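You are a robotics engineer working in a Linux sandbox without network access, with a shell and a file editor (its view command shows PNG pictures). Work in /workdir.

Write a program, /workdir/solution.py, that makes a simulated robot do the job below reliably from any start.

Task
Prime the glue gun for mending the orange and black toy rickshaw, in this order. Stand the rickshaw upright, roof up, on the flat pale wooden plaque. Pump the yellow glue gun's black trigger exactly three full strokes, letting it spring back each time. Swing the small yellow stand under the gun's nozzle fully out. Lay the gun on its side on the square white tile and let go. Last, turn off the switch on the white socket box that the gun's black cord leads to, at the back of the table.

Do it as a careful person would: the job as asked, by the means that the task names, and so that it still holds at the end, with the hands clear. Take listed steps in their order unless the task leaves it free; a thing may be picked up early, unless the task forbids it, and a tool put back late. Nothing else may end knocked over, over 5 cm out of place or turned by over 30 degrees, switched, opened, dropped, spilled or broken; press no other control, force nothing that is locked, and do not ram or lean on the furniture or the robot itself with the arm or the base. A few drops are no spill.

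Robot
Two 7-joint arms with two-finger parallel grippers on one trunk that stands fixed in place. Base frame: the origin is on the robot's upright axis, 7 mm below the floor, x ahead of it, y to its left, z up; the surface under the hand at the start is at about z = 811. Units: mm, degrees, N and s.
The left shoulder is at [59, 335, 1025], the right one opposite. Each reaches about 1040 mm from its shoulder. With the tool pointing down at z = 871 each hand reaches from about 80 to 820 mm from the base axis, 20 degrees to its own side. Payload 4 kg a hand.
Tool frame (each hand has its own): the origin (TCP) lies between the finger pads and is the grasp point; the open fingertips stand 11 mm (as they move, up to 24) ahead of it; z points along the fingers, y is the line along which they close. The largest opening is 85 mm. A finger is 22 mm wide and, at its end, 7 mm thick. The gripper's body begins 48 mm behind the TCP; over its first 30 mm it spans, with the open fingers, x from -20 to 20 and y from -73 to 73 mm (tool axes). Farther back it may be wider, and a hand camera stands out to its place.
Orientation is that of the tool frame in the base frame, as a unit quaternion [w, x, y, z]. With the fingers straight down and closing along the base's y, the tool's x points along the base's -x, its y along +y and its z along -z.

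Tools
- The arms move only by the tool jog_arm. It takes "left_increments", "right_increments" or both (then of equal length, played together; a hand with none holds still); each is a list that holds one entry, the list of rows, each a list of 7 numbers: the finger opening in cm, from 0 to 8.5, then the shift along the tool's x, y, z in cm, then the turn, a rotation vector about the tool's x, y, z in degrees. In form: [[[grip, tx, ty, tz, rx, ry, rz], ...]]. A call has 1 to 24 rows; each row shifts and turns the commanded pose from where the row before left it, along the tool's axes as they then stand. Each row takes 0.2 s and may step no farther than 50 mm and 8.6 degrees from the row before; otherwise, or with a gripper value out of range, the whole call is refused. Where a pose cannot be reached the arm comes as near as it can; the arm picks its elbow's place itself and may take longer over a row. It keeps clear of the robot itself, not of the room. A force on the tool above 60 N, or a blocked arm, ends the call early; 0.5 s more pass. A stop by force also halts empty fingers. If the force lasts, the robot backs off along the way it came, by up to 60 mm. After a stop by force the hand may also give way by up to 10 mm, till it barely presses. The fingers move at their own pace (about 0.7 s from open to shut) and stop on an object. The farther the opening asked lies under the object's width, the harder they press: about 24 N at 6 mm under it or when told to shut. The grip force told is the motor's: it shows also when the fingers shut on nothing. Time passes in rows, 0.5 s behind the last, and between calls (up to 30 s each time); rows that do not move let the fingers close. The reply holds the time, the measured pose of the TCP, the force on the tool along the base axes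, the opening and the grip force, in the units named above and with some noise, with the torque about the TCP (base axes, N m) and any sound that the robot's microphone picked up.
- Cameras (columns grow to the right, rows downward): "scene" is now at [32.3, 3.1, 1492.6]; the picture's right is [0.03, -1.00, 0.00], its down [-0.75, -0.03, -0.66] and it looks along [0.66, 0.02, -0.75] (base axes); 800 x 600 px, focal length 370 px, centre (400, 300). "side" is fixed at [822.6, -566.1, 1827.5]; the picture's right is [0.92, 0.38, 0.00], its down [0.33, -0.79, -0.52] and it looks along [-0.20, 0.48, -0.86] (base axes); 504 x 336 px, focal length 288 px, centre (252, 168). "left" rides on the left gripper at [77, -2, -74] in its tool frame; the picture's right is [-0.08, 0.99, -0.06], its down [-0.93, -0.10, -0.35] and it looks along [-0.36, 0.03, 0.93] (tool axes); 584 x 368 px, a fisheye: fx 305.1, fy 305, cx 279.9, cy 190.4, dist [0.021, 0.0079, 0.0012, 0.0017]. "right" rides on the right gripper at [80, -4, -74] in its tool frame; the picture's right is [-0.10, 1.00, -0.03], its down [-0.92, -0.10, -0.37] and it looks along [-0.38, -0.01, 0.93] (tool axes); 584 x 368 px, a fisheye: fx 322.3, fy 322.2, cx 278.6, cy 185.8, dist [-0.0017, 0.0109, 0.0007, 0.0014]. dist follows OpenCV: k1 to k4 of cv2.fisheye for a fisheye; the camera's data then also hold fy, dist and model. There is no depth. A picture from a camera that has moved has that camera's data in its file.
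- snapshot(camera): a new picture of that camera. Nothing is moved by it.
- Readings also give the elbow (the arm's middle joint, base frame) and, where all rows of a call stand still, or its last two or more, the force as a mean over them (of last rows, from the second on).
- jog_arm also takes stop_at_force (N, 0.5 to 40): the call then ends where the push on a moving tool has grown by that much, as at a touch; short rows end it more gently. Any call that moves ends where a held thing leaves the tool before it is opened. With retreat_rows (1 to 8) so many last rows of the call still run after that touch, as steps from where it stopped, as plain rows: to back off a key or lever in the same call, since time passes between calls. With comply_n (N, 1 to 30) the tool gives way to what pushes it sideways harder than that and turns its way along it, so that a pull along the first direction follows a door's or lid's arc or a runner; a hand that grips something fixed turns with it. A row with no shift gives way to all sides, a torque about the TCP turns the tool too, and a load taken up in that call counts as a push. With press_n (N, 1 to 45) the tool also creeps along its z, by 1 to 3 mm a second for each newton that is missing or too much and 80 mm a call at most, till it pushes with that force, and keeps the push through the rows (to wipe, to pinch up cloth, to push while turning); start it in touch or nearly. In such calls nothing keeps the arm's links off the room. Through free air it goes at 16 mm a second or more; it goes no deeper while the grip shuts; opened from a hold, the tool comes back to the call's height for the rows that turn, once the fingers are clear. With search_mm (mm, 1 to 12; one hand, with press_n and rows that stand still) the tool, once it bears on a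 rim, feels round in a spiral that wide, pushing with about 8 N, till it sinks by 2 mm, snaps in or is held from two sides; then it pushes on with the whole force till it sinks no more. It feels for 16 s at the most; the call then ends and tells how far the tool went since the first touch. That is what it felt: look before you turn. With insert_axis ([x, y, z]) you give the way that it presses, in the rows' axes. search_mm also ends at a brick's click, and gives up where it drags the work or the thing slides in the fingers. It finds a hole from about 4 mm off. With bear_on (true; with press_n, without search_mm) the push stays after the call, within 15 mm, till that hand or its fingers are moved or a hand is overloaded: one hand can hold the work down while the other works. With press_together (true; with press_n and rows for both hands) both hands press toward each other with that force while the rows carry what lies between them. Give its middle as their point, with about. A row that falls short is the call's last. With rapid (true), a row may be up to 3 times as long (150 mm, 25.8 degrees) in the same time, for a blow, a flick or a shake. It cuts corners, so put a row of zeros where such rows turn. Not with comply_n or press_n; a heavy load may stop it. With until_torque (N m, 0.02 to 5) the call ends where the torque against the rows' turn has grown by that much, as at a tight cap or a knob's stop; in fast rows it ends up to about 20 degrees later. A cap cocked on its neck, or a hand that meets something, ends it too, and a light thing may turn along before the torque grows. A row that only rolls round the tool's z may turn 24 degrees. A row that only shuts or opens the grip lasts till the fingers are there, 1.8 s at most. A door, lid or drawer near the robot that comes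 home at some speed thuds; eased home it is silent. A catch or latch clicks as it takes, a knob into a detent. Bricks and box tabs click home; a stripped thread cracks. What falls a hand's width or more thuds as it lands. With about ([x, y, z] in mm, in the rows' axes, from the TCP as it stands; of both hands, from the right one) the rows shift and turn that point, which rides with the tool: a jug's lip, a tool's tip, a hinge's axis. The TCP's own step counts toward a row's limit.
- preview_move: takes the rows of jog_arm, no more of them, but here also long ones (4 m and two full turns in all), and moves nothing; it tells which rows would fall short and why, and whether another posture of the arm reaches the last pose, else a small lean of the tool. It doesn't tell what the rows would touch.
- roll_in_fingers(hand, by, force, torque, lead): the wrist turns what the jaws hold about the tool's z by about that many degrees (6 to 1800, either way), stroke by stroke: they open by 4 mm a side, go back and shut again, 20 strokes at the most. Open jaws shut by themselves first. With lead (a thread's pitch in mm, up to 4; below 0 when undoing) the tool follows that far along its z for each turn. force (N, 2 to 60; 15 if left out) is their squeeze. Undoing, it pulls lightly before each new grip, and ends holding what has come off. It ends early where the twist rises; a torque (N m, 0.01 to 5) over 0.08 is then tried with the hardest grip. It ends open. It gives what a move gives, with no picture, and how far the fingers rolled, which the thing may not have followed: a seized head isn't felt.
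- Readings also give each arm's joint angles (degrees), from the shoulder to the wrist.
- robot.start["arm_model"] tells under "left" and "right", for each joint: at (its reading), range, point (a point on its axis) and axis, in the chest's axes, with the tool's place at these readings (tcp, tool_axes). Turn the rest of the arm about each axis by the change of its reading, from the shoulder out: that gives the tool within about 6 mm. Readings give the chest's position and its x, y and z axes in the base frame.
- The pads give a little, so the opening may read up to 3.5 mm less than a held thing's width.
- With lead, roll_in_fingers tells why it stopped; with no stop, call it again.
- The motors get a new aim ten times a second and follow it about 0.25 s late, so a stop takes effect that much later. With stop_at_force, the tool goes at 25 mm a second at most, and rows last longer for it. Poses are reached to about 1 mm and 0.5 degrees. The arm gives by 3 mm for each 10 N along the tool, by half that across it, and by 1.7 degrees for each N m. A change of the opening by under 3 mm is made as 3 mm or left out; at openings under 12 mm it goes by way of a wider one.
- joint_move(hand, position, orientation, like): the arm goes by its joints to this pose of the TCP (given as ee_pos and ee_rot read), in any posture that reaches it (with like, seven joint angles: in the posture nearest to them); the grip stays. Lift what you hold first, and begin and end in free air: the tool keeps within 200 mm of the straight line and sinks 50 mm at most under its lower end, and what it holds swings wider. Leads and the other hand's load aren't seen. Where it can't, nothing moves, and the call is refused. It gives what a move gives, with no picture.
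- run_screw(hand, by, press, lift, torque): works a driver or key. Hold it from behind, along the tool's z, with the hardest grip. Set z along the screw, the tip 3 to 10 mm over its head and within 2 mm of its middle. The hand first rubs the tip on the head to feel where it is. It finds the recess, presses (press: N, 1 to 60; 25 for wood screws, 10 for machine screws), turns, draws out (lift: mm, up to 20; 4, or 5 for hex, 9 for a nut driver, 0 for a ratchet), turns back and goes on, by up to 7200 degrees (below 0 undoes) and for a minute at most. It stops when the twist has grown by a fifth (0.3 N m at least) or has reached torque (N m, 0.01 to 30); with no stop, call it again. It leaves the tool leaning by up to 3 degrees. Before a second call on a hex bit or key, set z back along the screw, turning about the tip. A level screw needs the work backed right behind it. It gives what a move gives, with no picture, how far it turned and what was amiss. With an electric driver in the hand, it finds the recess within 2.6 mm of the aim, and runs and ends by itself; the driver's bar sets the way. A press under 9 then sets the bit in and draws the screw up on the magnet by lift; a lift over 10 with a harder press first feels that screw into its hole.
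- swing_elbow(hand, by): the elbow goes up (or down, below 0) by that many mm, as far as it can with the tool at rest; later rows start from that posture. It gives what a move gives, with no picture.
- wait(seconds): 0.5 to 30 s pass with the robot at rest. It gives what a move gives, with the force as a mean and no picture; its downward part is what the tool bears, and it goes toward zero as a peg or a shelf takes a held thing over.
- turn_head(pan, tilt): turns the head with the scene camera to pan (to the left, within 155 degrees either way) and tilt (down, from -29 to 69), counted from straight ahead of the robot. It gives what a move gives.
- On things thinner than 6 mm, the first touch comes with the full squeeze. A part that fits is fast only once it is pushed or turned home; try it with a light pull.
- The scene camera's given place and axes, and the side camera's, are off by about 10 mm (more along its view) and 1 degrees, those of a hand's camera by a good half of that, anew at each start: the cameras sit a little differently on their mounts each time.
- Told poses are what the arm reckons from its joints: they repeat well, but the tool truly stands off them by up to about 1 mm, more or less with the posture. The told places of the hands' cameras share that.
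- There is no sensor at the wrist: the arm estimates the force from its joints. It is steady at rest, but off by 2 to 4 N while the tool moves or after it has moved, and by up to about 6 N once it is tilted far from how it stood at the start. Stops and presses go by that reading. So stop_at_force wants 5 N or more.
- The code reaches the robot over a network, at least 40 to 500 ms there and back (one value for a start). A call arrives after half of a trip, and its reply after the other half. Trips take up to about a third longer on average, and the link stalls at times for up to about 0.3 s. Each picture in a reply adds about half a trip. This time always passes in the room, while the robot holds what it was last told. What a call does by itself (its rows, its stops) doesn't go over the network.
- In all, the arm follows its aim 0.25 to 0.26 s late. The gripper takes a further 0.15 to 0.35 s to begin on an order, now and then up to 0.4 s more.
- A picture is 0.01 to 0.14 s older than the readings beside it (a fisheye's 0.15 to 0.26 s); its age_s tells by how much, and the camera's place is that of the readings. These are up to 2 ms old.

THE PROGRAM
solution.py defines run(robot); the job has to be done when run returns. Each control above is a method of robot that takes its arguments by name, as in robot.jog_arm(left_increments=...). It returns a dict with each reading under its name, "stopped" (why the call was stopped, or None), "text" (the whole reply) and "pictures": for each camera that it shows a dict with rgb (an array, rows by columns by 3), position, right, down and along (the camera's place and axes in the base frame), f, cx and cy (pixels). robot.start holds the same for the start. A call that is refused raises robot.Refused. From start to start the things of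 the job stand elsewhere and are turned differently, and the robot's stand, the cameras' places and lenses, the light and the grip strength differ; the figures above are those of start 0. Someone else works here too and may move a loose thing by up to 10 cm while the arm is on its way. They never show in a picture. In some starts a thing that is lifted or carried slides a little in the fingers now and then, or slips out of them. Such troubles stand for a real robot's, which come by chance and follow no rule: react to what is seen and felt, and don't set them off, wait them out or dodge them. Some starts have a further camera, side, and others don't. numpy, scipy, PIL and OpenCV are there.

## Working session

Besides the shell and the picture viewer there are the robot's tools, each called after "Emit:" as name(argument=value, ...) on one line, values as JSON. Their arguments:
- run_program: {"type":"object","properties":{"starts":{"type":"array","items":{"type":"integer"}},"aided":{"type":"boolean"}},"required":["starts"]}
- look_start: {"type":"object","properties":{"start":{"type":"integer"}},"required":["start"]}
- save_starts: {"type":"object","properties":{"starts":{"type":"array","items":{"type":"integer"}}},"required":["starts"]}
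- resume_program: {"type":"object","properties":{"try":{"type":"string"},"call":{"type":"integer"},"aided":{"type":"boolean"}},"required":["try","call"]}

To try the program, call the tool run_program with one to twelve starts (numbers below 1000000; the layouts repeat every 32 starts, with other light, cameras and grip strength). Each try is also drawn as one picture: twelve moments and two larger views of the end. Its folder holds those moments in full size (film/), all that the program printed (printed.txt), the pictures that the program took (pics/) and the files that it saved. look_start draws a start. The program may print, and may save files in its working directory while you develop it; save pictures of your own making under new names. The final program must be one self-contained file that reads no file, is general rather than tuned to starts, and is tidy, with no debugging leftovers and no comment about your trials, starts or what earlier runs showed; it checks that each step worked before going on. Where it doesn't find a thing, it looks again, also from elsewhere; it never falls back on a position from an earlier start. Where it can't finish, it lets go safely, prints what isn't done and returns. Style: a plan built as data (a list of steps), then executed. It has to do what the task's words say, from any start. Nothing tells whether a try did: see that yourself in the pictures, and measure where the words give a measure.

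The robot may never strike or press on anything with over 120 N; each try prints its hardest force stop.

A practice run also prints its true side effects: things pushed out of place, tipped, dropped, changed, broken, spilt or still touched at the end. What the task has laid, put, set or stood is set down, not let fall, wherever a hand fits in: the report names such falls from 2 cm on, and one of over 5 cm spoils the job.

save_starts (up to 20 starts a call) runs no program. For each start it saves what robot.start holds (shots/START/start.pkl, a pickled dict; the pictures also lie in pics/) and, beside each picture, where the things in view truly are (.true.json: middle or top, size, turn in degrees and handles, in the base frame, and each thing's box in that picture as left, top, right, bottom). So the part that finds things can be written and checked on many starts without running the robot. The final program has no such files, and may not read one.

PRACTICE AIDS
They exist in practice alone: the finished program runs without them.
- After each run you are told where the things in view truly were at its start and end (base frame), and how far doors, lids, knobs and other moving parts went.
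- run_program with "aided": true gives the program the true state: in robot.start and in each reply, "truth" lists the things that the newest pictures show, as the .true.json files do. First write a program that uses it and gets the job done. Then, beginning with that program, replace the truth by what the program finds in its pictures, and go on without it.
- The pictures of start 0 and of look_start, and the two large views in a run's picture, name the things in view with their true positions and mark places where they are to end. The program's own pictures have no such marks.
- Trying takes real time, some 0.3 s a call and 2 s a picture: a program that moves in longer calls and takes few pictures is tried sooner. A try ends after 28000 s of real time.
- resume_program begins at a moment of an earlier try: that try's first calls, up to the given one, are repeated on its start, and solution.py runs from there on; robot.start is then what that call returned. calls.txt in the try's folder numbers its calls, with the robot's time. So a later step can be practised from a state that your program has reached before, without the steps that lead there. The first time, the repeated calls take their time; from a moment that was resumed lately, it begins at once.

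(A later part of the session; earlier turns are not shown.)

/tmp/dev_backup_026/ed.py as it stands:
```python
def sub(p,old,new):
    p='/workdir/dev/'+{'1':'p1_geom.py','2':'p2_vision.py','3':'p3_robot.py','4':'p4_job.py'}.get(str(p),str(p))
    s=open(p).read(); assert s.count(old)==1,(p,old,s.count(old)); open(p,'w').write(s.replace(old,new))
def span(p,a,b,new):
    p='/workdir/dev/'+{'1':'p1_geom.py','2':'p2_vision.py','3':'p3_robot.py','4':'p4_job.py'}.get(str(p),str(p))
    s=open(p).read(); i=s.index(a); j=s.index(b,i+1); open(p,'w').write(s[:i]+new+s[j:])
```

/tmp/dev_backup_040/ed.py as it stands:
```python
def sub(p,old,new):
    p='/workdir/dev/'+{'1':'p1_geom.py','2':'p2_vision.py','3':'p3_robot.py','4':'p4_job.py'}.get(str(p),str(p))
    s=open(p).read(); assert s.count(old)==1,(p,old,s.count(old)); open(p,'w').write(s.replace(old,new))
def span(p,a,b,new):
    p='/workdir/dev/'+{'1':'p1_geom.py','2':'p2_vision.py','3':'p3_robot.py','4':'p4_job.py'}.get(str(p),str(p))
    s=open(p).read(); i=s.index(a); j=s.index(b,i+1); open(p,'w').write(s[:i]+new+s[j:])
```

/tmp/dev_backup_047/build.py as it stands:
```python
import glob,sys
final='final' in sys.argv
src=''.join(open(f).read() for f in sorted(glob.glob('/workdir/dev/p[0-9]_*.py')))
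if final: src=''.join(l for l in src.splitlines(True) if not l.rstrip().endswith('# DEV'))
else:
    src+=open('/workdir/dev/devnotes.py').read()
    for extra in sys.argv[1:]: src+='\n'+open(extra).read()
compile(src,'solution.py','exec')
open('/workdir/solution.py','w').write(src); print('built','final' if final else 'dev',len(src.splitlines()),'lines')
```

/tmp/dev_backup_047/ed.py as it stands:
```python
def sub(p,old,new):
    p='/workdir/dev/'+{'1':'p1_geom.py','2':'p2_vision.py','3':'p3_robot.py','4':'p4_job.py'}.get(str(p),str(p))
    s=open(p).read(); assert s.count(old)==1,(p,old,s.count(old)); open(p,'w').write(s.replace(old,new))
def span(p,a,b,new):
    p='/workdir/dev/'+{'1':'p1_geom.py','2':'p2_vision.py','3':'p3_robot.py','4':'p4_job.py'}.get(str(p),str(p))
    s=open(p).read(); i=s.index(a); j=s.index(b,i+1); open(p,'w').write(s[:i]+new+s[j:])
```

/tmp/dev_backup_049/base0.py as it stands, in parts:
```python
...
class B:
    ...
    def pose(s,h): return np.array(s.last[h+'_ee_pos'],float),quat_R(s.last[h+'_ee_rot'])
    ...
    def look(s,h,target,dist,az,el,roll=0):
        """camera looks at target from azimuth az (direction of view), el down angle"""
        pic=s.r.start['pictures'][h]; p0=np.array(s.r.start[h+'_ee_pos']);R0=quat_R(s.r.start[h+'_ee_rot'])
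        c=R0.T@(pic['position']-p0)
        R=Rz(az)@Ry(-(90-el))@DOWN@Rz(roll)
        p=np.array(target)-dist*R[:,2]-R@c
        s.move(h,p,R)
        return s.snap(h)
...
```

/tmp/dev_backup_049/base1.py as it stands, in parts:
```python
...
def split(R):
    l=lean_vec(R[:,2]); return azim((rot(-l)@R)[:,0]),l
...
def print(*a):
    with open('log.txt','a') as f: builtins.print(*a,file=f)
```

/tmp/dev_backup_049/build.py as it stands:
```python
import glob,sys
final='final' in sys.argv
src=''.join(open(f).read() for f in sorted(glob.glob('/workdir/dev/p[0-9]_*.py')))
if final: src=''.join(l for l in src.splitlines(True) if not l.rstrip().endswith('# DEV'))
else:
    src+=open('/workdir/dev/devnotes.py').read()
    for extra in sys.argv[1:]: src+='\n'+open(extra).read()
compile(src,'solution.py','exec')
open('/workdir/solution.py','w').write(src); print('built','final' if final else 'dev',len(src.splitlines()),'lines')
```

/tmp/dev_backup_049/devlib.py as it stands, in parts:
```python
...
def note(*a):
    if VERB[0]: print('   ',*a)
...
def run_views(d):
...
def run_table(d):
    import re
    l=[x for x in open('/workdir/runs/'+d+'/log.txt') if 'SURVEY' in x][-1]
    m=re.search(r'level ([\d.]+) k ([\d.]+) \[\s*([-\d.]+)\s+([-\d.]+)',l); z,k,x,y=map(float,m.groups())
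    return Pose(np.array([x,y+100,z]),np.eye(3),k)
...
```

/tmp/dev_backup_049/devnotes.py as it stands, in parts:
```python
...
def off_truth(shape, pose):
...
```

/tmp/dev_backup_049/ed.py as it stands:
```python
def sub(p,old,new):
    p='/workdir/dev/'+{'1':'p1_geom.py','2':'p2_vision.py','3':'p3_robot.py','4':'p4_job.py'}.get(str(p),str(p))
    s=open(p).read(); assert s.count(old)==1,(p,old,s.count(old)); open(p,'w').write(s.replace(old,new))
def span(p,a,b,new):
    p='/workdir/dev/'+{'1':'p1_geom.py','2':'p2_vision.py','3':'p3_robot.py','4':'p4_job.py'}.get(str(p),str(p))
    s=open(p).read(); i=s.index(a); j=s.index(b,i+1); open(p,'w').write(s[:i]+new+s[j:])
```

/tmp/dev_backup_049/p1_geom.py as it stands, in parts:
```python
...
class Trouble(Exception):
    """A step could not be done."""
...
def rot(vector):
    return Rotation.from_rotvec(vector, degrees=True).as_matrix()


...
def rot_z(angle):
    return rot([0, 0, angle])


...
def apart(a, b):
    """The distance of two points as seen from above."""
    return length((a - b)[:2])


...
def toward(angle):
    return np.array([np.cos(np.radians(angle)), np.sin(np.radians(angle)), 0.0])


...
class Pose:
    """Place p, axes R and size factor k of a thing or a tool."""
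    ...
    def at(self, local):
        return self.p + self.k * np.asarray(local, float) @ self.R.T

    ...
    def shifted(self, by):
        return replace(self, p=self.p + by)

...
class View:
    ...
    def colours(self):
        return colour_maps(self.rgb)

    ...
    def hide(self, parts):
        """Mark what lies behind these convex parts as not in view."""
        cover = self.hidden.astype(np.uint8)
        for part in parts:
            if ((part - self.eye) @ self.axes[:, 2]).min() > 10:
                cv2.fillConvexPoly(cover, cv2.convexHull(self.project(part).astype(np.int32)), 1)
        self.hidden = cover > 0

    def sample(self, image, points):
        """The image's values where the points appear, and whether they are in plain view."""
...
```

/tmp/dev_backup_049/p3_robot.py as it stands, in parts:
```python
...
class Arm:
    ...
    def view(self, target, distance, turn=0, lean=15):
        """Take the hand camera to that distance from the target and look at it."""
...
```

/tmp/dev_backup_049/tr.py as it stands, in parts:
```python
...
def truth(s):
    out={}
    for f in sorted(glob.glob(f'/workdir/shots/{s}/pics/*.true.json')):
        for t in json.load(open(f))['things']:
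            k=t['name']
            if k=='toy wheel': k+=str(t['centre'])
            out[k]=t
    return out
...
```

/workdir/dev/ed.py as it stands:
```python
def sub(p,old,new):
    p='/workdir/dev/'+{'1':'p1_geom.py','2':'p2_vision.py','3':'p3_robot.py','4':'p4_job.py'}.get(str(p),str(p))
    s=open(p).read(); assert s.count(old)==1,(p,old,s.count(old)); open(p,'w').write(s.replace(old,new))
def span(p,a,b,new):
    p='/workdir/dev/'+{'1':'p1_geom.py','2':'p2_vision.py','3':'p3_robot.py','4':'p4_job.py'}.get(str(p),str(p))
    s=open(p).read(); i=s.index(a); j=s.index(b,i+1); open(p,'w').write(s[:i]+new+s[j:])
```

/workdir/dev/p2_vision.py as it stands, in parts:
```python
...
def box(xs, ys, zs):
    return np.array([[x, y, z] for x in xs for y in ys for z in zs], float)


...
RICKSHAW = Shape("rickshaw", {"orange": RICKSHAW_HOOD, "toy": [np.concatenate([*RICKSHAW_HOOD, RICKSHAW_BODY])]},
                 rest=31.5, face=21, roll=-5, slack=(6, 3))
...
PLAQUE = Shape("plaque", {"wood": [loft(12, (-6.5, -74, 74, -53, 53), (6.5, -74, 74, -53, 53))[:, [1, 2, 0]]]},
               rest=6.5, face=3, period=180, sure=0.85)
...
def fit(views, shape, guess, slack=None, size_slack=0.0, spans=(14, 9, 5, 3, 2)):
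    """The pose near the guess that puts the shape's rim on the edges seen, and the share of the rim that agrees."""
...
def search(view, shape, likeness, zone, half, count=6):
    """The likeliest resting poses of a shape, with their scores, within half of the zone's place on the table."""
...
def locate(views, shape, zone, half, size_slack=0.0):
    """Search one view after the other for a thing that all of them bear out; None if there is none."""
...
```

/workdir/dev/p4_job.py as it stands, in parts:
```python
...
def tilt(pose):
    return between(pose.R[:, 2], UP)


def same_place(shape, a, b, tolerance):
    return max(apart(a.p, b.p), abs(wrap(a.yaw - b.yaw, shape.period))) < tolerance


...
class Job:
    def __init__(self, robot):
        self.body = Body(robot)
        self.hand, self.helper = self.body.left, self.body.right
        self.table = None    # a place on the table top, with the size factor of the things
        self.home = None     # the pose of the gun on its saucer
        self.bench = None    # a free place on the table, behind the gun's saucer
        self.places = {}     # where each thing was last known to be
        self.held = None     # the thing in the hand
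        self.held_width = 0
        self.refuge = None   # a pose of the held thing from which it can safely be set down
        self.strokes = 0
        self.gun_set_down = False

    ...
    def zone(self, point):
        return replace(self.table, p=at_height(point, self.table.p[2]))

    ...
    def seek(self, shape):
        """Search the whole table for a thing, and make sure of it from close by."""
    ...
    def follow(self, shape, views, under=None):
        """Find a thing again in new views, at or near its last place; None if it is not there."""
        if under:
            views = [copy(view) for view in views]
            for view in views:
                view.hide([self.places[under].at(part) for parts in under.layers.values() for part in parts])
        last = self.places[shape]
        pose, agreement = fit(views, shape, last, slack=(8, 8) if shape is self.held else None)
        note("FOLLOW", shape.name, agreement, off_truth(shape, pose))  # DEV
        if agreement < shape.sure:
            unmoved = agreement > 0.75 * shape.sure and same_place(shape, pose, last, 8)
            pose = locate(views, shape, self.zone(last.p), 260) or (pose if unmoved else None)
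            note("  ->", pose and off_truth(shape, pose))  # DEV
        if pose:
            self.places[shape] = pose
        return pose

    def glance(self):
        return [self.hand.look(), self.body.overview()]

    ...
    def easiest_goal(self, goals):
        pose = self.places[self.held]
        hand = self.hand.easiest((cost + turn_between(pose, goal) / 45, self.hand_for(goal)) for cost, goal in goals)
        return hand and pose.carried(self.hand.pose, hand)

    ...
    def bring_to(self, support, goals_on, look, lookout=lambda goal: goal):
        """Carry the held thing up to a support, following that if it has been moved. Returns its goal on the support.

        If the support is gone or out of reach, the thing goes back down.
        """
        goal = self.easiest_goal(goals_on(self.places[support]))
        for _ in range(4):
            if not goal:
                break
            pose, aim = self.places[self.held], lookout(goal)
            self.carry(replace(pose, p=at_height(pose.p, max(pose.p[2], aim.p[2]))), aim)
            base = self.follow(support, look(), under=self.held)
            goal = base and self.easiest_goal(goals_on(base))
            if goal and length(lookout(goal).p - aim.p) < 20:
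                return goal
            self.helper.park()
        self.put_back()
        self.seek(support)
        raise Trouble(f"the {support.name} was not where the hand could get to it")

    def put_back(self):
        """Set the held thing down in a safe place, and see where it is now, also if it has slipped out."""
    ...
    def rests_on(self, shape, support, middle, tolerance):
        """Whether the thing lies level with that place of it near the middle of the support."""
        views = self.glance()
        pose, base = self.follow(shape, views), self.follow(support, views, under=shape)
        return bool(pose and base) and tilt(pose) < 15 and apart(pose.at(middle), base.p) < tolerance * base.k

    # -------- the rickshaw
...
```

```bash
cd /workdir; grep -vE "  view" runs/050_start2058/log.txt | cut -c1-170 | sed -n '/===== stand/,$p' | head -80
```

```text
  68.0 ===== stand the rickshaw on the plaque
  71.6   mv l [ 300.  460. 1131.] h -30 l 10 err 1.1 0.2 F [-0.4  0.1  0.3] w 85.3 0.1 q [-27, -13, 1, 103, 0, 80, 58] 
  71.6 locate rickshaw scene [0.58, 0.42, 0.18, 0.22, 0.03, 0.05]
  76.8   mv l [ 857.  332. 1042.] h 0 l 33 err 1.0 0.3 F [-2.   0.7  1. ] w 85.3 0.0 q [-2, 48, -6, 42, 6, 57, -2] 
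  76.8 locate rickshaw left [0.77, 0.53, 0.09, 0.09, 0.06, 0.02]
  76.8 SEEK rickshaw [959.9 329.3 836.5] yaw -80.4 tilt 2.7 ERR [ 0.9  0.3 -1.5] 0.6
  81.9   mv l [816. 281. 912.] h -91 l 55 err 0.8 0.5 F [-0.6 -0.5  2.7] w 85.3 0.1 q [21, 46, 26, 94, 33, -17, 42] 
  81.9 FOLLOW rickshaw 0.84 [960.4 330.  837.7] yaw -79.1 tilt 3.5 ERR [ 1.4  1.  -0.3] 1.9
  84.6   mv l [816. 281. 912.] h -91 l 55 err 0.2 0.2 F [-0.7 -0.5  2.9] w 0.0 41.3 q [21, 46, 26, 94, 33, -16, 42] 
  86.6   mv l [904. 280. 839.] h -90 l 55 err 0.7 0.2 F [-2.2  0.5  2.8] w 0.0 41.2 q [14, 61, 19, 74, 35, -11, 39] 
  91.9       TRUE toy rickshaw [975.0, 356.0, 838.0] -36.0 5
  91.9   mv l [983. 300. 838.] h -90 l 55 err 0.4 0.3 F [-1.   0.9  2.5] w 0.0 40.7 q [-1, 70, -8, 49, 46, 8, 50] 
  93.9   mv l [877. 301. 913.] h -91 l 55 err 0.2 0.6 F [-0.7  0.8  1.7] w 0.0 40.5 q [10, 51, 13, 80, 40, -7, 41] 
  98.3   mv l [ 300.  460. 1130.] h -30 l 10 err 0.4 0.3 F [ 0.1 -0.1  1.4] w 85.3 0.0 q [-55, -14, -18, 102, -6, 80, 67] 
  98.3 locate rickshaw scene [0.56, 0.47, 0.19, 0.2, 0.03, 0.06]
 103.5   mv l [ 854.  355. 1037.] h 2 l 36 err 2.6 0.2 F [0.  0.3 1.9] w 85.3 0.1 q [-11, 48, -24, 50, 24, 50, -11] 
 103.5 locate rickshaw left [0.79, 0.58, 0.03, 0.02, 0.0, 0.03]
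 103.5 SEEK rickshaw [977.1 355.7 834.2] yaw -35.9 tilt 4.3 ERR [ 2.1 -0.3 -3.8] 0.1
 107.6   mv l [867. 440. 909.] h -34 l 63 err 1.2 0.2 F [-0.8  0.2  1.9] w 73.9 0.1 q [-46, 80, -70, 54, 13, 36, 64] 
 107.6 FOLLOW rickshaw 0.98 [974.4 355.1 836.7] yaw -35.4 tilt 3.9 ERR [-0.6 -0.9 -1.3] 0.6
 109.9   mv l [923. 395. 876.] h -33 l 61 err 1.0 0.2 F [-1.3 -1.2  1.4] w 73.9 0.0 q [-35, 84, -67, 40, 14, 38, 63] 
 109.9 FOLLOW rickshaw 1.0 [973.6 356.2 838.5] yaw -35.4 tilt 3.7 ERR [-1.4  0.2  0.5] 0.6
 113.5   mv l [957. 369. 851.] h -33 l 61 err 0.8 0.2 F [-0.3  0.7  1.8] w 73.9 0.1 q [-27, 88, -67, 27, 13, 42, 65] 
 115.5   mv l [958. 369. 853.] h -33 l 61 err 1.5 0.2 F [0.  1.2 2.3] w 52.5 50.9 q [-27, 88, -67, 28, 13, 42, 65] 
 116.8       TRUE toy rickshaw [975.0, 356.0, 869.0] -36.0 5
 116.8   mv l [957. 369. 884.] h -33 l 61 err 0.6 0.0 F [-1.3  0.5  1.1] w 52.5 50.8 q [-27, 86, -66, 28, 13, 43, 62] 
 120.6       TRUE toy rickshaw [831.0, 428.0, 865.0] 5.0 6
 120.6   mv l [809. 427. 881.] h 8 l 60 err 1.1 0.4 F [-1.   0.8  2.8] w 52.5 50.4 q [-25, 52, -24, 98, -7, -28, 20] 
 120.6 FOLLOW plaque 0.64 [843.7 432.5 809.3] yaw -0.2 tilt 0.0 ERR [14.7  5.5 -3.7] -5.2
 120.6 locate plaque left []
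 120.6 locate plaque scene [0.13, 0.0, 0.0, 0.01, 0.02, 0.0]
 120.6   -> None
 125.0       TRUE toy rickshaw [975.0, 356.0, 868.0] -36.0 8
 125.0   mv l [958. 370. 885.] h -33 l 62 err 0.6 0.5 F [-1.8  0.9  0.9] w 52.5 50.7 q [-28, 86, -72, 29, 19, 42, 60] 
 127.4       TRUE toy rickshaw [975.0, 356.0, 839.0] -36.0 8
 127.4   mv l [957. 370. 857.] h -33 l 62 err 2.1 0.3 F [-0.6 -1.6  2.8] w 52.5 51.0 q [-28, 89, -72, 29, 19, 41, 63] 
 129.8   mv l [957. 370. 856.] h -33 l 62 err 11.9 0.5 F [-0.6 -0.3  2.3] w 52.5 51.4 q [-28, 89, -72, 29, 19, 40, 63] stopped in row 9 (left hand): the force on the tool
 131.2   mv l [957. 370. 855.] h -33 l 61 err 1.1 0.7 F [-1.5 -0.8  1.8] w 71.9 0.1 q [-28, 89, -72, 29, 19, 41, 63] 
 133.4   mv l [866. 439. 918.] h -33 l 61 err 0.5 0.2 F [-0.3  0.6  1. ] w 71.9 0.2 q [-46, 79, -71, 55, 18, 36, 59] 
 133.4 FOLLOW rickshaw 0.97 [972.9 357.4 837. ] yaw -37.5 tilt 4.3 ERR [-0.1  0.4 -1. ] 0.5
 138.3   mv l [ 300.  461. 1130.] h -30 l 10 err 1.3 0.3 F [ 1.  -0.1  1. ] w 84.7 0.1 q [-132, 23, -130, 102, 22, 85, 30] 
 144.9   mv l [ 300.  460. 1130.] h -30 l 10 err 0.7 0.1 F [1.4 0.2 0.3] w 84.7 0.0 q [-27, -13, 1, 103, 1, 80, 58] unwound
 144.9 locate plaque scene [0.43, 0.07, 0.11, 0.13, 0.06, 0.07]
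 149.3   mv l [ 770.  422. 1042.] h 7 l 21 err 1.7 0.1 F [ 0.  -0.8  1. ] w 84.7 0.1 q [-8, 44, -2, 46, 1, 69, 0] 
 149.3 locate plaque left [0.92, 0.01, 0.02, 0.01, 0.01, 0.01]
 149.3 SEEK plaque [828.8 427.8 809.6] yaw 5.6 tilt 0.0 ERR [-0.2  0.8 -3.4] 0.6
 149.3 TROUBLE the plaque was not where the hand could get to it
 149.3 ===== stand the rickshaw on the plaque
 152.9   mv l [ 300.  460. 1130.] h -30 l 10 err 0.6 0.3 F [ 0.2  0.4 -0.1] w 84.7 0.1 q [-26, -13, 2, 103, 1, 80, 58] 
 152.9 locate rickshaw scene [0.51, 0.46, 0.17, 0.2, 0.03, 0.04]
 158.1   mv l [ 863.  353. 1044.] h 1 l 33 err 3.0 0.4 F [-1.7 -0.1  1.5] w 84.7 0.1 q [-3, 50, -4, 40, 4, 58, -1] 
 158.1 locate rickshaw left [0.82, 0.61, 0.05, 0.07, 0.03, 0.01]
 158.1 SEEK rickshaw [975.  357.8 832.5] yaw -37.9 tilt 5.0 ERR [ 2.   0.8 -5.5] 0.1
 161.4   mv l [865. 423. 925.] h -24 l 53 err 1.6 0.3 F [-1.  -1.   2.9] w 73.9 0.0 q [-37, 63, -42, 61, -10, 28, 58] 
 161.4 FOLLOW rickshaw 0.97 [972.8 357.5 837. ] yaw -37.6 tilt 4.9 ERR [-0.2  0.5 -1. ] 0.4
 163.6   mv l [922. 391. 882.] h -24 l 53 err 0.9 0.3 F [-0.8 -0.1  1.6] w 73.9 0.1 q [-28, 71, -38, 47, -9, 32, 55] 
 163.6 FOLLOW rickshaw 1.0 [972.  357.9 838.9] yaw -37.3 tilt 4.2 ERR [-1.   0.9  0.9] 0.7
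 167.2   mv l [956. 372. 852.] h -24 l 52 err 0.3 0.2 F [-0.3  1.2  1.4] w 73.9 0.0 q [-22, 77, -36, 34, -8, 36, 53] 
 169.1   mv l [956. 372. 852.] h -24 l 52 err 0.3 0.0 F [-0.3  1.2  1.4] w 57.1 49.7 q [-22, 77, -36, 34, -8, 36, 53] 
 170.3       TRUE toy rickshaw [973.0, 356.0, 870.0] -37.0 5
 170.3   mv l [955. 372. 884.] h -24 l 52 err 0.9 0.0 F [-0.5  1.2  0.5] w 57.1 49.7 q [-21, 75, -35, 34, -8, 38, 51] 
 174.2       TRUE toy rickshaw [831.0, 428.0, 866.0] 7.0 5
 174.2   mv l [807. 427. 880.] h 20 l 52 err 0.7 0.4 F [-1.4  0.1  1.9] w 57.1 49.5 q [-3, 47, 2, 93, -27, -13, 13] 
 174.2 FOLLOW plaque 0.78 [832.8 431.4 809.7] yaw 0.7 tilt 0.0 ERR [ 3.8  4.4 -3.3] -4.3
 174.2 locate plaque left [0.03, 0.05, 0.05, 0.01, 0.0, 0.04]
 174.2 locate plaque scene [0.15, 0.01, 0.01, 0.0, 0.0, 0.01]
 174.2   -> [832.8 431.4 809.7] yaw 0.7 tilt 0.0 ERR [ 3.8  4.4 -3.3] -4.3
 176.3       TRUE toy rickshaw [834.0, 432.0, 865.0] 1.0 5
 176.3   mv l [811. 433. 880.] h 15 l 52 err 0.3 0.1 F [-0.6  0.3  1. ] w 57.1 49.2 q [-12, 48, -7, 92, -18, -12, 14] 
 177.8       TRUE toy rickshaw [834.0, 432.0, 851.0] 1.0 5
 177.8   mv l [810. 433. 866.] h 15 l 52 err 1.5 0.2 F [-0.6  0.4  2.3] w 57.1 49.4 q [-13, 49, -8, 92, -17, -14, 14] 
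 180.0   mv l [811. 433. 865.] h 14 l 52 err 8.0 0.5 F [-0.6  1.6  3.4] w 57.1 49.7 q [-13, 50, -8, 92, -16, -15, 14] stopped in row 7 (left hand): the force on the tool 
 181.4   mv l [810. 433. 865.] h 14 l 52 err 0.9 0.5 F [-0.2  1.3  2.6] w 71.6 0.1 q [-13, 49, -8, 92, -16, -14, 14] 
 183.5   mv l [708. 420. 946.] h 14 l 52 err 0.7 0.0 F [-1.   0.7  1.8] w 71.6 0.0 q [-15, 32, -10, 111, -16, -15, 13] 
 183.5 FOLLOW rickshaw 0.99 [832.1 432.6 852.2] yaw 2.4 tilt 3.4 ERR [-0.9  0.6  2.2] 0.4
 183.5 FOLLOW plaque 0.93 [832.6 428.2 809.8] yaw 5.7 tilt 0.1 ERR [ 3.6  1.2 -3.2] 0.7
 187.7   mv l [ 299.  459. 1128.] h -30 l 10 err 1.9 0.6 F [ 1.  -0.5  0.9] w 85.3 0.1 q [-12, -14, 12, 104, 4, 80, 53] 
```

```bash
cd /workdir; python3 - <<'E'
import glob,re,numpy as np,collections
S=collections.defaultdict(list)
for f in sorted(glob.glob('runs/0[34][0-9]_start*/log.txt')+glob.glob('runs/05*_start*/log.txt')):
    if int(f.split('/')[1][:3])<33: continue
    L=open(f).read().splitlines(); step=''
    for i,l in enumerate(L):
        if '=====' in l: step=l.split('=====')[1].split()[0]
        m=re.search(r'FOLLOW (plaque|tile|rickshaw|glue gun) ([\d.]+)',l)
        if m:
            mv=[x for x in L[:i] if 'mv l' in x][-1]; g=float(re.search(r' w [\d.]+ ([-\d.]+)',mv).group(1))
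            res=''
            for x in L[i+1:i+6]:
                if 'FOLLOW' in x or 'mv' in x: break
                if '->' in x: res='None' if 'None' in x else 'kept'
            S[(step,m.group(1),'holding' if g>8 else 'free')].append((float(m.group(2)),f.split('/')[1],res))
for k,v in sorted(S.items()):
    a=np.array([x[0] for x in v]); print(k,len(a),np.percentile(a,[0,5,25,50]).round(2),'None:',sum(x[2]=='None' for x in v),[ (x[0],x[1].replace('_start','/'),x[2]) for x in sorted(v)[:6]])
E
```

```text
('draw', 'glue gun', 'free') 150 [0.   0.88 0.91 0.92] None: 0 [(0.0, '043/133', 'kept'), (0.13, '043/130', 'kept'), (0.16, '043/136', 'kept'), (0.86, '041/31', ''), (0.87, '040/26', ''), (0.88, '039/66', '')]
('lay', 'glue gun', 'free') 125 [0.45 0.88 0.9  0.93] None: 0 [(0.45, '039/66', 'kept'), (0.84, '046/161', ''), (0.87, '036/34', ''), (0.87, '043/133', ''), (0.87, '044/138', ''), (0.88, '036/34', '')]
('lay', 'glue gun', 'holding') 62 [0.72 0.74 0.92 0.95] None: 0 [(0.72, '036/34', ''), (0.73, '036/34', ''), (0.74, '036/34', ''), (0.74, '036/34', ''), (0.76, '036/34', ''), (0.76, '036/34', '')]
('lay', 'tile', 'free') 57 [0.52 0.92 0.99 1.  ] None: 0 [(0.52, '043/136', 'kept'), (0.7, '037/41', 'kept'), (0.9, '042/107', ''), (0.92, '044/131', ''), (0.93, '039/52', ''), (0.96, '036/36', '')]
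('lay', 'tile', 'holding') 62 [0.44 0.86 0.99 1.  ] None: 2 [(0.44, '043/130', 'None'), (0.5, '036/41', 'kept'), (0.67, '043/133', 'None'), (0.85, '039/47', 'kept'), (0.95, '041/29', ''), (0.96, '042/97', '')]
('pump', 'glue gun', 'free') 228 [0.09 0.88 0.94 0.95] None: 0 [(0.09, '043/136', 'kept'), (0.12, '043/133', 'kept'), (0.22, '043/130', 'kept'), (0.62, '044/142', 'kept'), (0.72, '044/142', ''), (0.73, '044/142', '')]
('pump', 'glue gun', 'holding') 9 [0.78 0.78 0.81 0.9 ] None: 0 [(0.78, '044/138', ''), (0.79, '044/138', ''), (0.81, '044/138', ''), (0.9, '039/47', ''), (0.9, '042/115', ''), (0.91, '039/47', '')]
('stand', 'plaque', 'free') 47 [0.83 0.89 0.94 0.99] None: 0 [(0.83, '046/161', 'kept'), (0.85, '040/25', 'kept'), (0.89, '042/96', ''), (0.89, '042/97', ''), (0.9, '044/131', ''), (0.91, '042/102', '')]
('stand', 'plaque', 'holding') 52 [0.05 0.48 0.91 0.98] None: 1 [(0.05, '043/130', 'kept'), (0.12, '043/136', 'kept'), (0.28, '043/133', 'kept'), (0.64, '050/2058', 'None'), (0.73, '042/109', 'kept'), (0.78, '050/2058', 'kept')]
('stand', 'rickshaw', 'free') 169 [0.01 0.8  0.97 0.98] None: 0 [(0.01, '043/133', 'kept'), (0.04, '043/130', 'kept'), (0.07, '044/142', 'kept'), (0.12, '043/136', 'kept'), (0.76, '036/42', ''), (0.77, '043/138', '')]
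('stand', 'rickshaw', 'holding') 50 [0.75 0.84 0.92 0.96] None: 0 [(0.75, '048/1017', ''), (0.77, '040/25', ''), (0.83, '042/109', ''), (0.86, '041/28', ''), (0.87, '044/131', ''), (0.88, '043/133', '')]
('swing', 'glue gun', 'free') 108 [0.05 0.91 0.94 0.95] None: 0 [(0.05, '043/136', 'kept'), (0.12, '043/130', 'kept'), (0.16, '043/133', 'kept'), (0.9, '042/104', ''), (0.91, '039/47', ''), (0.91, '044/138', '')]
('swing', 'glue gun', 'holding') 91 [0.73 0.77 0.82 0.85] None: 0 [(0.73, '041/30', ''), (0.74, '044/138', ''), (0.75, '044/138', ''), (0.77, '039/47', ''), (0.77, '040/25', ''), (0.77, '042/115', '')]
('tip', 'rickshaw', 'free') 18 [0.97 0.97 0.98 0.99] None: 0 [(0.97, '045/164', ''), (0.97, '045/167', ''), (0.97, '046/164', ''), (0.98, '045/161', ''), (0.98, '045/167', ''), (0.98, '046/161', '')]
```

```bash
cd /workdir; cat > dev/t_cover.py <<'E'
from devlib import *
import re
def P(l,k,shape):
    m=re.search(r'\[\s*([-\d.]+)\s+([-\d.]+)\s+([-\d.]+)\s*\] yaw ([-\d.]+)',l); x,y,z,a=map(float,m.groups())
    return Pose(np.array([x,y,z]),rot_z(a)@rot([shape.roll,0,0]),k)
def area(views,pose):
    top=pose.at(box(np.linspace(-66,66,17),np.linspace(-46,46,13),[6.5]))
    vals=np.concatenate([v[s] for v,s in (w.sample(w.colours['wood'],top) for w in views)])
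    return len(vals),(vals>0.15).mean() if len(vals) else 1
for f in sorted(glob.glob('/workdir/runs/04[0-8]_start*/log.txt')+glob.glob('/workdir/runs/05*_start*/log.txt')):
    d=f.split('/')[3]
    if d[:3]=='043': continue
    L=open(f).read().splitlines()
    try: V=run_views(d); T=run_table(d)
    except Exception as e: continue
    for i,l in enumerate(L):
        m=re.search(r'FOLLOW plaque ([\d.]+)',l)
        if not m or float(m.group(1))>0.96: continue
        mv=[x for x in L[:i] if 'mv l' in x][-1]
        if float(re.search(r' w [\d.]+ ([-\d.]+)',mv).group(1))<8: continue
        ns=[int(x.split()[2]) for x in L[:i] if '  view' in x][-2:]
        last=P([x for x in L[:i] if 'SEEK plaque' in x][-1],T.k,PLAQUE)
        if d[:3]>='050':
            t=V[ns[-1]].truth['toy rickshaw']; toy=Pose(np.array(t['centre']),rot_z(t['yaw'])@rot([-5,0,0]),T.k)
        else: toy=P([x for x in L[:i] if 'FOLLOW rickshaw' in x][-1],T.k,RICKSHAW)
        views=[copy(V[n]) for n in ns]
        for v in views: v.hide([toy.at(p) for ps in RICKSHAW.layers.values() for p in ps])
        out=f"{d} fit {m.group(1)} tight {fit(views,PLAQUE,last,spans=(3,2))[1]:.2f} area %d %.2f |"%area(views,last)
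        for r in (20,35,60):
            ps=[last.shifted(r*toward(last.yaw+a)) for a in range(0,360,45)]
            out+=f" {r}: t {max(fit(views,PLAQUE,p,spans=(3,2))[1] for p in ps):.2f} a {max(area(views,p)[1] for p in ps):.2f}"
        print(out,flush=True)
E
cd dev; timeout 550 python3 t_cover.py
```

```text
040_start23 fit 0.9 tight 0.90 area 149 0.96 | 20: t 0.72 a 0.93 35: t 0.68 a 0.91 60: t 0.79 a 1.00
040_start24 fit 0.9 tight 0.90 area 152 0.77 | 20: t 0.48 a 0.60 35: t 0.52 a 0.51 60: t 0.47 a 0.34
040_start25 fit 0.86 tight 0.87 area 149 0.72 | 20: t 0.36 a 0.66 35: t 0.31 a 0.58 60: t 0.30 a 0.45
041_start30 fit 0.91 tight 0.93 area 170 0.84 | 20: t 0.50 a 0.72 35: t 0.48 a 0.59 60: t 0.47 a 0.46
042_start102 fit 0.91 tight 0.91 area 180 0.78 | 20: t 0.50 a 0.62 35: t 0.33 a 0.55 60: t 0.37 a 0.37
042_start103 fit 0.96 tight 0.96 area 146 0.92 | 20: t 0.57 a 0.87 35: t 0.56 a 0.83 60: t 0.60 a 0.76
042_start104 fit 0.87 tight 0.87 area 151 0.98 | 20: t 0.47 a 0.90 35: t 0.39 a 0.76 60: t 0.34 a 0.57
042_start105 fit 0.92 tight 0.92 area 185 0.85 | 20: t 0.50 a 0.69 35: t 0.53 a 0.58 60: t 0.49 a 0.44
042_start106 fit 0.89 tight 0.85 area 107 0.89 | 20: t 0.59 a 0.77 35: t 0.47 a 0.61 60: t 0.28 a 0.44
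042_start109 fit 0.73 tight 0.74 area 170 0.64 | 20: t 0.44 a 0.60 35: t 0.34 a 0.55 60: t 0.28 a 0.45
042_start96 fit 0.88 tight 0.88 area 161 0.92 | 20: t 0.61 a 0.77 35: t 0.59 a 0.64 60: t 0.54 a 0.51
044_start131 fit 0.79 tight 0.79 area 186 0.75 | 20: t 0.38 a 0.61 35: t 0.30 a 0.50 60: t 0.34 a 0.40
044_start142 fit 0.93 tight 0.93 area 160 0.87 | 20: t 0.39 a 0.71 35: t 0.36 a 0.61 60: t 0.38 a 0.47
044_start149 fit 0.93 tight 0.92 area 184 0.89 | 20: t 0.74 a 0.72 35: t 0.65 a 0.66 60: t 0.58 a 0.56
046_start161 fit 0.96 tight 0.96 area 177 0.98 | 20: t 0.40 a 0.80 35: t 0.39 a 0.63 60: t 0.35 a 0.43
046_start173 fit 0.94 tight 0.92 area 169 0.76 | 20: t 0.53 a 0.67 35: t 0.43 a 0.62 60: t 0.56 a 0.47
050_start2058 fit 0.64 tight 0.76 area 116 0.76 | 20: t 0.65 a 0.67 35: t 0.39 a 0.58 60: t 0.27 a 0.41
050_start2058 fit 0.78 tight 0.81 area 121 0.78 | 20: t 0.50 a 0.74 35: t 0.47 a 0.60 60: t 0.24 a 0.46
```

```bash
cd /workdir/dev; python3 - <<'E'
from ed import *
sub(4,"""            unmoved = agreement > 0.75 * shape.sure and same_place(shape, pose, last, 8)
            pose = locate(views, shape, self.zone(last.p), 260) or (pose if unmoved else None)
""","""            unmoved = [fit(views, shape, last, spans=(3, 2))] + ([(pose, agreement)] if same_place(shape, pose, last, 8) else [])
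            pose, agreement = max(unmoved, key=lambda result: result[1])
            pose = locate(views, shape, self.zone(last.p), 260) or (pose if agreement > 0.75 * shape.sure else None)
""")
sub(4,"""            note("  ->", pose and off_truth(shape, pose))  # DEV""","""            note("  ->", agreement, pose and off_truth(shape, pose))  # DEV""")
sub(4,"""        self.held = None     # the thing in the hand
""","""        self.covered = []    # supports that seemed gone but were only hidden by the hand and its load
        self.held = None     # the thing in the hand
""")
sub(4,"""            base = self.follow(support, look(), under=self.held)
            goal = base and self.easiest_goal(goals_on(base))
""","""            there = self.follow(support, look(), under=self.held) or support in self.covered
            goal = there and self.easiest_goal(goals_on(self.places[support]))
""")
sub(4,"""        self.put_back()
        self.seek(support)
        raise Trouble(f"the {support.name} was not where the hand could get to it")
""","""        self.put_back()
        if same_place(support, self.places[support], self.seek(support), 8):
            self.covered.append(support)
        raise Trouble(f"the {support.name} was not seen within the hand's reach")
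""")
sub(4,"""        views = self.glance()
        pose, base = self.follow(shape, views), self.follow(support, views, under=shape)
        return bool(pose and base) and tilt(pose) < 15 and apart(pose.at(middle), base.p) < tolerance * base.k
""","""        for look in (self.glance, lambda: [self.hand.view(self.places[support].p, 280)]):
            views = look()
            pose, base = self.follow(shape, views), self.follow(support, views, under=shape)
            if pose and base:
                return tilt(pose) < 15 and apart(pose.at(middle), base.p) < tolerance * base.k
        return False
""")
E
cd /workdir; grep -v "jog_arm$\|snapshot$" runs/049_start2049/calls.txt | head -20;  tail -22 runs/049_start2049/calls.txt | tr '\n' ';'; echo; grep -B12 -A6 "passed 60\|above 60\|60 N" runs/041_start31/log.txt | cut -c1-260 | head -40
```

```text
3 14.4 s joint_move
4 15.7 s turn_head
13 40.1 s joint_move
51 118.4 s joint_move
77 161.3 s wait
84 172.7 s wait
91 183.9 s wait
115 231.5 s joint_move
135 279.6 s joint_move
137 285.6 s jog_arm;138 285.9 s snapshot;139 286.9 s snapshot;140 288.4 s jog_arm;141 288.6 s snapshot;142 290.2 s jog_arm;143 290.4 s snapshot;144 292.9 s jog_arm;145 295.0 s jog_arm;146 297.8 s jog_arm;147 299.3 s jog_arm;148 300.8 s jog_arm;149 302.3 s jog_arm;150 303.8 s jog_arm;151 305.3 s jog_arm;152 306.8 s jog_arm;153 308.0 s jog_arm;154 309.5 s jog_arm;155 310.6 s jog_arm;156 312.3 s jog_arm;157 312.5 s snapshot;158 316.5 s jog_arm;
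 290.6   mv r [ 845. -290.  863.] h 4 l 40 err 1.3 0.4 F [2.3 0.7 1.2] w 85.2 0.0 q [-4, 53, -14, 73, 33, 16, -25] 
 290.6   view 47 right
 290.6 SOCKET 0.8 [ 953.3 -306.2  771.9] yaw 4.9 tilt 0.0
 293.2   mv r [ 846. -289.  864.] h 4 l 40 err 1.2 0.0 F [ 0.5 -0.2  0. ] w 0.0 54.9 q [-4, 53, -14, 73, 33, 17, -25] 
 295.4   mv r [ 934. -307.  820.] h 5 l 40 err 0.8 0.4 F [0.2 1.4 1.4] w 0.0 55.2 q [-7, 69, -23, 47, 31, 27, -11] 
 298.5   mv r [ 934. -308.  804.] h 5 l 40 err 6.7 0.5 F [-1.5  0.4  6.8] w 0.0 59.6 q [-7, 71, -22, 46, 31, 26, -12] 
 300.0   mv r [ 934. -308.  804.] h 5 l 41 err 3.7 0.4 F [2.  1.9 7.2] w 0.0 58.8 q [-7, 71, -22, 47, 31, 25, -12] 
 301.5   mv r [ 934. -308.  804.] h 5 l 41 err 4.0 0.3 F [ 2.3  1.9 10.7] w 0.0 59.1 q [-7, 70, -21, 48, 31, 24, -13] 
 303.1   mv r [ 934. -308.  803.] h 5 l 41 err 4.3 0.4 F [ 1.6  1.7 14.1] w 0.0 58.9 q [-7, 70, -21, 48, 31, 24, -13] 
 304.6   mv r [ 933. -308.  803.] h 5 l 42 err 5.2 0.6 F [ 5.4  1.7 16.6] w 0.0 59.2 q [-7, 70, -20, 49, 32, 22, -14] 
 306.1   mv r [ 933. -308.  803.] h 5 l 42 err 4.8 0.3 F [ 1.9  1.5 21.3] w 0.0 59.3 q [-7, 70, -20, 50, 32, 22, -14] 
 307.6       heard: click
 307.6   mv r [ 930. -308.  798.] h 5 l 42 err 0.7 0.4 F [-1.4 -0.2  3.3] w 0.0 58.9 q [-7, 70, -20, 50, 31, 21, -14] stopped in row 4 (right hand): the force on the tool passed its limit at 60 N (the readings are from after the stop); the commanded pose is no
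 309.1   mv r [ 940. -306.  840.] h 5 l 42 err 1.3 0.2 F [ 0.5  1.1 -0.9] w 0.0 55.2 q [-7, 68, -22, 46, 30, 27, -11] 
 310.2   mv r [ 921. -310.  857.] h 5 l 40 err 0.9 0.5 F [ 1.4  0.2 -1.3] w 0.0 55.6 q [-8, 65, -22, 50, 30, 28, -12] 
 312.0   mv r [ 855. -288.  868.] h 4 l 40 err 0.3 0.4 F [-0.1 -0.5  0.2] w 84.9 0.0 q [-5, 54, -15, 70, 30, 19, -21] 
 312.0   view 48 right
 312.0 LAMP 0.59 0.8
 316.9   mv r [ 301. -461. 1130.] h 30 l 10 err 1.5 0.5 F [ 0.6  0.3 -0.6] w 84.9 0.0 q [-61, -14, -23, 102, -7, 80, 70] 
```

```bash
cd /workdir/dev; python3 - <<'E'
from ed import *
sub(4,"""        if same_place(support, self.places[support], self.seek(support), 8):
""","""        last = self.places[support]
        if same_place(support, last, self.seek(support), 8):
""")
E
cat hook_move.py; cd /workdir; python3 dev/build.py
```

```text
# test only: make the program believe that things lie elsewhere, as if they had been moved
def _nudge(job, shape, rng):
    p = job.places[shape]
    d = rng.uniform(40, 100) * toward(rng.uniform(0, 360))
    job.places[shape] = replace(p, p=p.p + d, R=rot_z(rng.uniform(-30, 30)) @ p.R)
    note("NUDGE", shape.name, d)
def _wrap_step(step, shapes):
    act = step.act; done = []
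    def act2(job):
        if not done:
            done.append(1)
            rng = np.random.default_rng(int(abs(job.home.p[0] * 1000)) + len(step.name))
            for s in shapes: _nudge(job, s, rng)
        act(job)
    step.act = act2
_wrap_step(PLAN[1], [RICKSHAW, PLAQUE]); _wrap_step(PLAN[2], [GUN]); _wrap_step(PLAN[3], [GUN]); _wrap_step(PLAN[4], [GUN]); _wrap_step(PLAN[5], [TILE])
built dev 1553 lines
```

Emit:
run_program(starts=[2058,2090,2122,2088], aided=true)

```text
start 2058: the program ran to its end; ended at 420 s after 221 calls; force stops 0; side effects: none; picture: runs/051_start2058/film.png
truly, at the start (base frame, mm): toy rickshaw middle [959.0, 329.0, 838.0], turned -81.0 degrees; wooden plaque middle [829.0, 427.0, 813.0], turned 5.0 degrees; glue gun trigger middle [859.0, 10.0, 828.0], slid to -0.0 (shut 0.0, open 15.0); glue gun stand middle [922.0, -43.0, 838.0], turned to 0.0 degrees (shut 0.0, open 80.0); glue gun middle [882.0, 14.0, 829.0], turned -31.0 degrees; ceramic tile middle [551.0, 159.0, 810.0], turned 109.0 degrees; socket switch middle [817.0, -551.0, 859.0], turned to 10.0 degrees (shut -10.0, open 10.0); clay pot middle [611.0, -285.0, 842.0], turned -128.0 degrees; front axle middle [666.0, -186.0, 819.0], turned to 0.0 degrees (shut 0.0, open 360.0); glue gun cord middle [661.0, -190.0, 813.0]; toy truck middle [681.0, -155.0, 832.0], turned -116.0 degrees; rear axle middle [697.0, -122.0, 819.0], turned to 0.0 degrees (shut 0.0, open 360.0)
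truly, at the end (base frame, mm): toy rickshaw middle [833.0, 432.0, 850.0], turned 4.0 degrees; wooden plaque middle [829.0, 427.0, 813.0], turned 5.0 degrees; glue gun trigger middle [560.0, 156.0, 831.0], slid to -0.0 (shut 0.0, open 15.0); glue gun stand middle [497.0, 123.0, 829.0], turned to 80.0 degrees (shut 0.0, open 80.0); glue gun middle [556.0, 133.0, 831.0], turned -138.0 degrees; ceramic tile middle [552.0, 164.0, 810.0], turned 110.0 degrees; socket switch middle [816.0, -551.0, 859.0], turned to -10.0 degrees (shut -10.0, open 10.0); gift card middle [491.0, -658.0, 871.0], its own corners [[496.0, -581.0, 869.0], [421.0, -691.0, 869.0], [487.0, -736.0, 869.0], [561.0, -626.0, 869.0]], 100% lying open
truly, parts that move: glue gun trigger slides from 0 (shut) to 15 (open) mm: -0 at the start, -0 to 14.7 on the way, -0 at the end; glue gun stand turns from 0 (shut) to 80 (open) degrees: 0 at the start, 0 to 80 on the way, 80 at the end; socket switch turns from -10 (shut) to 10 (open) degrees: 10 at the start, -10 to 10 on the way, -10 at the end; front axle turns from 0 (shut) to 360 (open) degrees: 0 at the start, 0 to 0 on the way, 0 at the end; rear axle turns from 0 (shut) to 360 (open) degrees: 0 at the start, 0 to 0 on the way, 0 at the end; spray bottle trigger turns from 0 (shut) to 20 (open) degrees: -0 at the start, -0 to -0 on the way, -0 at the end
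swing the stand fully out: the left hand stopped on its way: stopped in row 3 (left hand): the held thing left the tool; the commanded pose is now the measured one
lay the glue gun on the tile: the left hand stopped on its way: stopped in row 14 (left hand): the held thing left the tool; the commanded pose is now the measured one
All steps done.

start 2090: the program ran to its end; ended at 380 s after 200 calls; force stops 0; side effects: none; picture: runs/051_start2090/film.png
truly, at the start (base frame, mm): toy rickshaw middle [959.0, 329.0, 838.0], turned -81.0 degrees; wooden plaque middle [829.0, 427.0, 813.0], turned 5.0 degrees; glue gun trigger middle [859.0, 10.0, 828.0], slid to -0.0 (shut 0.0, open 15.0); glue gun stand middle [922.0, -43.0, 838.0], turned to 0.0 degrees (shut 0.0, open 80.0); glue gun middle [882.0, 14.0, 829.0], turned -31.0 degrees; ceramic tile middle [551.0, 159.0, 810.0], turned 109.0 degrees; socket switch middle [817.0, -551.0, 859.0], turned to 10.0 degrees (shut -10.0, open 10.0); clay pot middle [611.0, -285.0, 842.0], turned -128.0 degrees; front axle middle [666.0, -186.0, 819.0], turned to 0.0 degrees (shut 0.0, open 360.0); toy truck middle [681.0, -155.0, 832.0], turned -116.0 degrees; glue gun cord middle [661.0, -190.0, 813.0]; rear axle middle [697.0, -122.0, 819.0], turned to 0.0 degrees (shut 0.0, open 360.0)
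truly, at the end (base frame, mm): toy rickshaw middle [834.0, 432.0, 850.0], turned 0.0 degrees; wooden plaque middle [829.0, 427.0, 813.0], turned 5.0 degrees; glue gun trigger middle [561.0, 161.0, 828.0], slid to -0.0 (shut 0.0, open 15.0); glue gun stand middle [493.0, 142.0, 828.0], turned to 80.0 degrees (shut 0.0, open 80.0); glue gun middle [553.0, 139.0, 826.0], turned -150.0 degrees; ceramic tile middle [551.0, 160.0, 810.0], turned 109.0 degrees; socket switch middle [816.0, -551.0, 859.0], turned to -10.0 degrees (shut -10.0, open 10.0); gift card middle [491.0, -658.0, 871.0], its own corners [[496.0, -581.0, 869.0], [421.0, -691.0, 869.0], [487.0, -736.0, 869.0], [561.0, -626.0, 869.0]], 100% lying open
truly, parts that move: glue gun trigger slides from 0 (shut) to 15 (open) mm: -0 at the start, -0 to 14.7 on the way, -0 at the end; glue gun stand turns from 0 (shut) to 80 (open) degrees: 0 at the start, 0 to 80 on the way, 80 at the end; socket switch turns from -10 (shut) to 10 (open) degrees: 10 at the start, -10 to 10 on the way, -10 at the end; front axle turns from 0 (shut) to 360 (open) degrees: 0 at the start, 0 to 0 on the way, 0 at the end; rear axle turns from 0 (shut) to 360 (open) degrees: 0 at the start, 0 to 0 on the way, 0 at the end; steel box lid turns from 0 (shut) to 105 (open) degrees: -0 at the start, -0 to -0 on the way, -0 at the end; spray bottle trigger turns from 0 (shut) to 20 (open) degrees: -0 at the start, -0 to -0 on the way, -0 at the end
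All steps done.

start 2122: the program ran to its end; ended at 388 s after 178 calls; force stops 1, the hardest at 60 N; side effects: none; picture: runs/051_start2122/film.png
truly, at the start (base frame, mm): toy rickshaw middle [959.0, 329.0, 838.0], turned -81.0 degrees; wooden plaque middle [829.0, 427.0, 813.0], turned 5.0 degrees; glue gun trigger middle [859.0, 11.0, 828.0], slid to -0.0 (shut 0.0, open 15.0); glue gun stand middle [922.0, -43.0, 838.0], turned to 0.0 degrees (shut 0.0, open 80.0); glue gun middle [882.0, 14.0, 829.0], turned -31.0 degrees; ceramic tile middle [551.0, 159.0, 810.0], turned 109.0 degrees; socket switch middle [817.0, -551.0, 859.0], turned to 10.0 degrees (shut -10.0, open 10.0); clay pot middle [611.0, -285.0, 842.0], turned -128.0 degrees; front axle middle [666.0, -186.0, 819.0], turned to 0.0 degrees (shut 0.0, open 360.0); glue gun cord middle [661.0, -190.0, 813.0]; toy truck middle [681.0, -155.0, 832.0], turned -116.0 degrees; rear axle middle [697.0, -122.0, 819.0], turned to 0.0 degrees (shut 0.0, open 360.0)
truly, at the end (base frame, mm): toy rickshaw middle [836.0, 430.0, 850.0], turned 3.0 degrees; wooden plaque middle [829.0, 427.0, 813.0], turned 5.0 degrees; glue gun trigger middle [560.0, 163.0, 828.0], slid to -0.0 (shut 0.0, open 15.0); glue gun stand middle [491.0, 144.0, 828.0], turned to 80.0 degrees (shut 0.0, open 80.0); glue gun middle [551.0, 141.0, 827.0], turned -151.0 degrees; ceramic tile middle [552.0, 162.0, 810.0], turned 109.0 degrees; socket switch middle [816.0, -550.0, 859.0], turned to -10.0 degrees (shut -10.0, open 10.0); gift card middle [491.0, -658.0, 871.0], its own corners [[496.0, -581.0, 869.0], [421.0, -691.0, 869.0], [487.0, -736.0, 869.0], [562.0, -626.0, 869.0]], 100%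 lying open
truly, parts that move: glue gun trigger slides from 0 (shut) to 15 (open) mm: -0 at the start, -0 to 14.7 on the way, -0 at the end; glue gun stand turns from 0 (shut) to 80 (open) degrees: 0 at the start, 0 to 80 on the way, 80 at the end; socket switch turns from -10 (shut) to 10 (open) degrees: 10 at the start, -10 to 10 on the way, -10 at the end; front axle turns from 0 (shut) to 360 (open) degrees: 0 at the start, 0 to 0 on the way, 0 at the end; rear axle turns from 0 (shut) to 360 (open) degrees: 0 at the start, 0 to 0 on the way, 0 at the end; spray bottle trigger turns from 0 (shut) to 20 (open) degrees: -0 at the start, -0 to -0 on the way, -0 at the end
All steps done.

start 2088: the program ran to its end; ended at 313 s after 163 calls; force stops 0; side effects: none; picture: runs/051_start2088/film.png
truly, at the start (base frame, mm): toy rickshaw middle [927.0, 282.0, 775.0], turned 173.0 degrees; wooden plaque middle [696.0, 343.0, 752.0], turned -4.0 degrees; glue gun trigger middle [848.0, -1.0, 766.0], slid to -0.0 (shut 0.0, open 14.0); glue gun stand middle [907.0, -51.0, 775.0], turned to 0.0 degrees (shut 0.0, open 80.0); glue gun middle [870.0, 2.0, 767.0], turned -31.0 degrees; ceramic tile middle [527.0, 53.0, 749.0], turned 116.0 degrees; socket switch middle [806.0, -524.0, 795.0], turned to 10.0 degrees (shut -10.0, open 10.0); clay pot middle [616.0, -275.0, 779.0], turned -129.0 degrees; glue gun cord middle [651.0, -163.0, 752.0]; front axle middle [667.0, -183.0, 758.0], turned to 0.0 degrees (shut 0.0, open 360.0); toy truck middle [682.0, -154.0, 770.0], turned -117.0 degrees; rear axle middle [697.0, -123.0, 758.0], turned to 0.0 degrees (shut 0.0, open 360.0); gift card middle [503.0, -622.0, 806.0], its own corners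 [[507.0, -550.0, 805.0], [437.0, -651.0, 805.0], [498.0, -694.0, 805.0], [568.0, -591.0, 805.0]], 100% lying open
truly, at the end (base frame, mm): toy rickshaw middle [697.0, 344.0, 787.0], turned 176.0 degrees; wooden plaque middle [696.0, 343.0, 752.0], turned -4.0 degrees; glue gun trigger middle [536.0, 57.0, 766.0], slid to -0.0 (shut 0.0, open 14.0); glue gun stand middle [473.0, 40.0, 766.0], turned to 80.0 degrees (shut 0.0, open 80.0); glue gun middle [528.0, 37.0, 765.0], turned -150.0 degrees; ceramic tile middle [527.0, 56.0, 749.0], turned 116.0 degrees; socket switch middle [805.0, -523.0, 795.0], turned to -10.0 degrees (shut -10.0, open 10.0); gift card middle [503.0, -622.0, 806.0], its own corners [[507.0, -550.0, 805.0], [437.0, -651.0, 805.0], [498.0, -694.0, 805.0], [568.0, -591.0, 805.0]], 100% lying open
truly, parts that move: glue gun trigger slides from 0 (shut) to 14 (open) mm: -0 at the start, -0 to 13.7 on the way, -0 at the end; glue gun stand turns from 0 (shut) to 80 (open) degrees: 0 at the start, 0 to 80 on the way, 80 at the end; socket switch turns from -10 (shut) to 10 (open) degrees: 10 at the start, -10 to 10 on the way, -10 at the end; front axle turns from 0 (shut) to 360 (open) degrees: 0 at the start, 0 to 0 on the way, 0 at the end; rear axle turns from 0 (shut) to 360 (open) degrees: 0 at the start, 0 to 0 on the way, 0 at the end; spray bottle trigger turns from 0 (shut) to 20 (open) degrees: -0 at the start, -0 to -0 on the way, -0 at the end
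All steps done.
```

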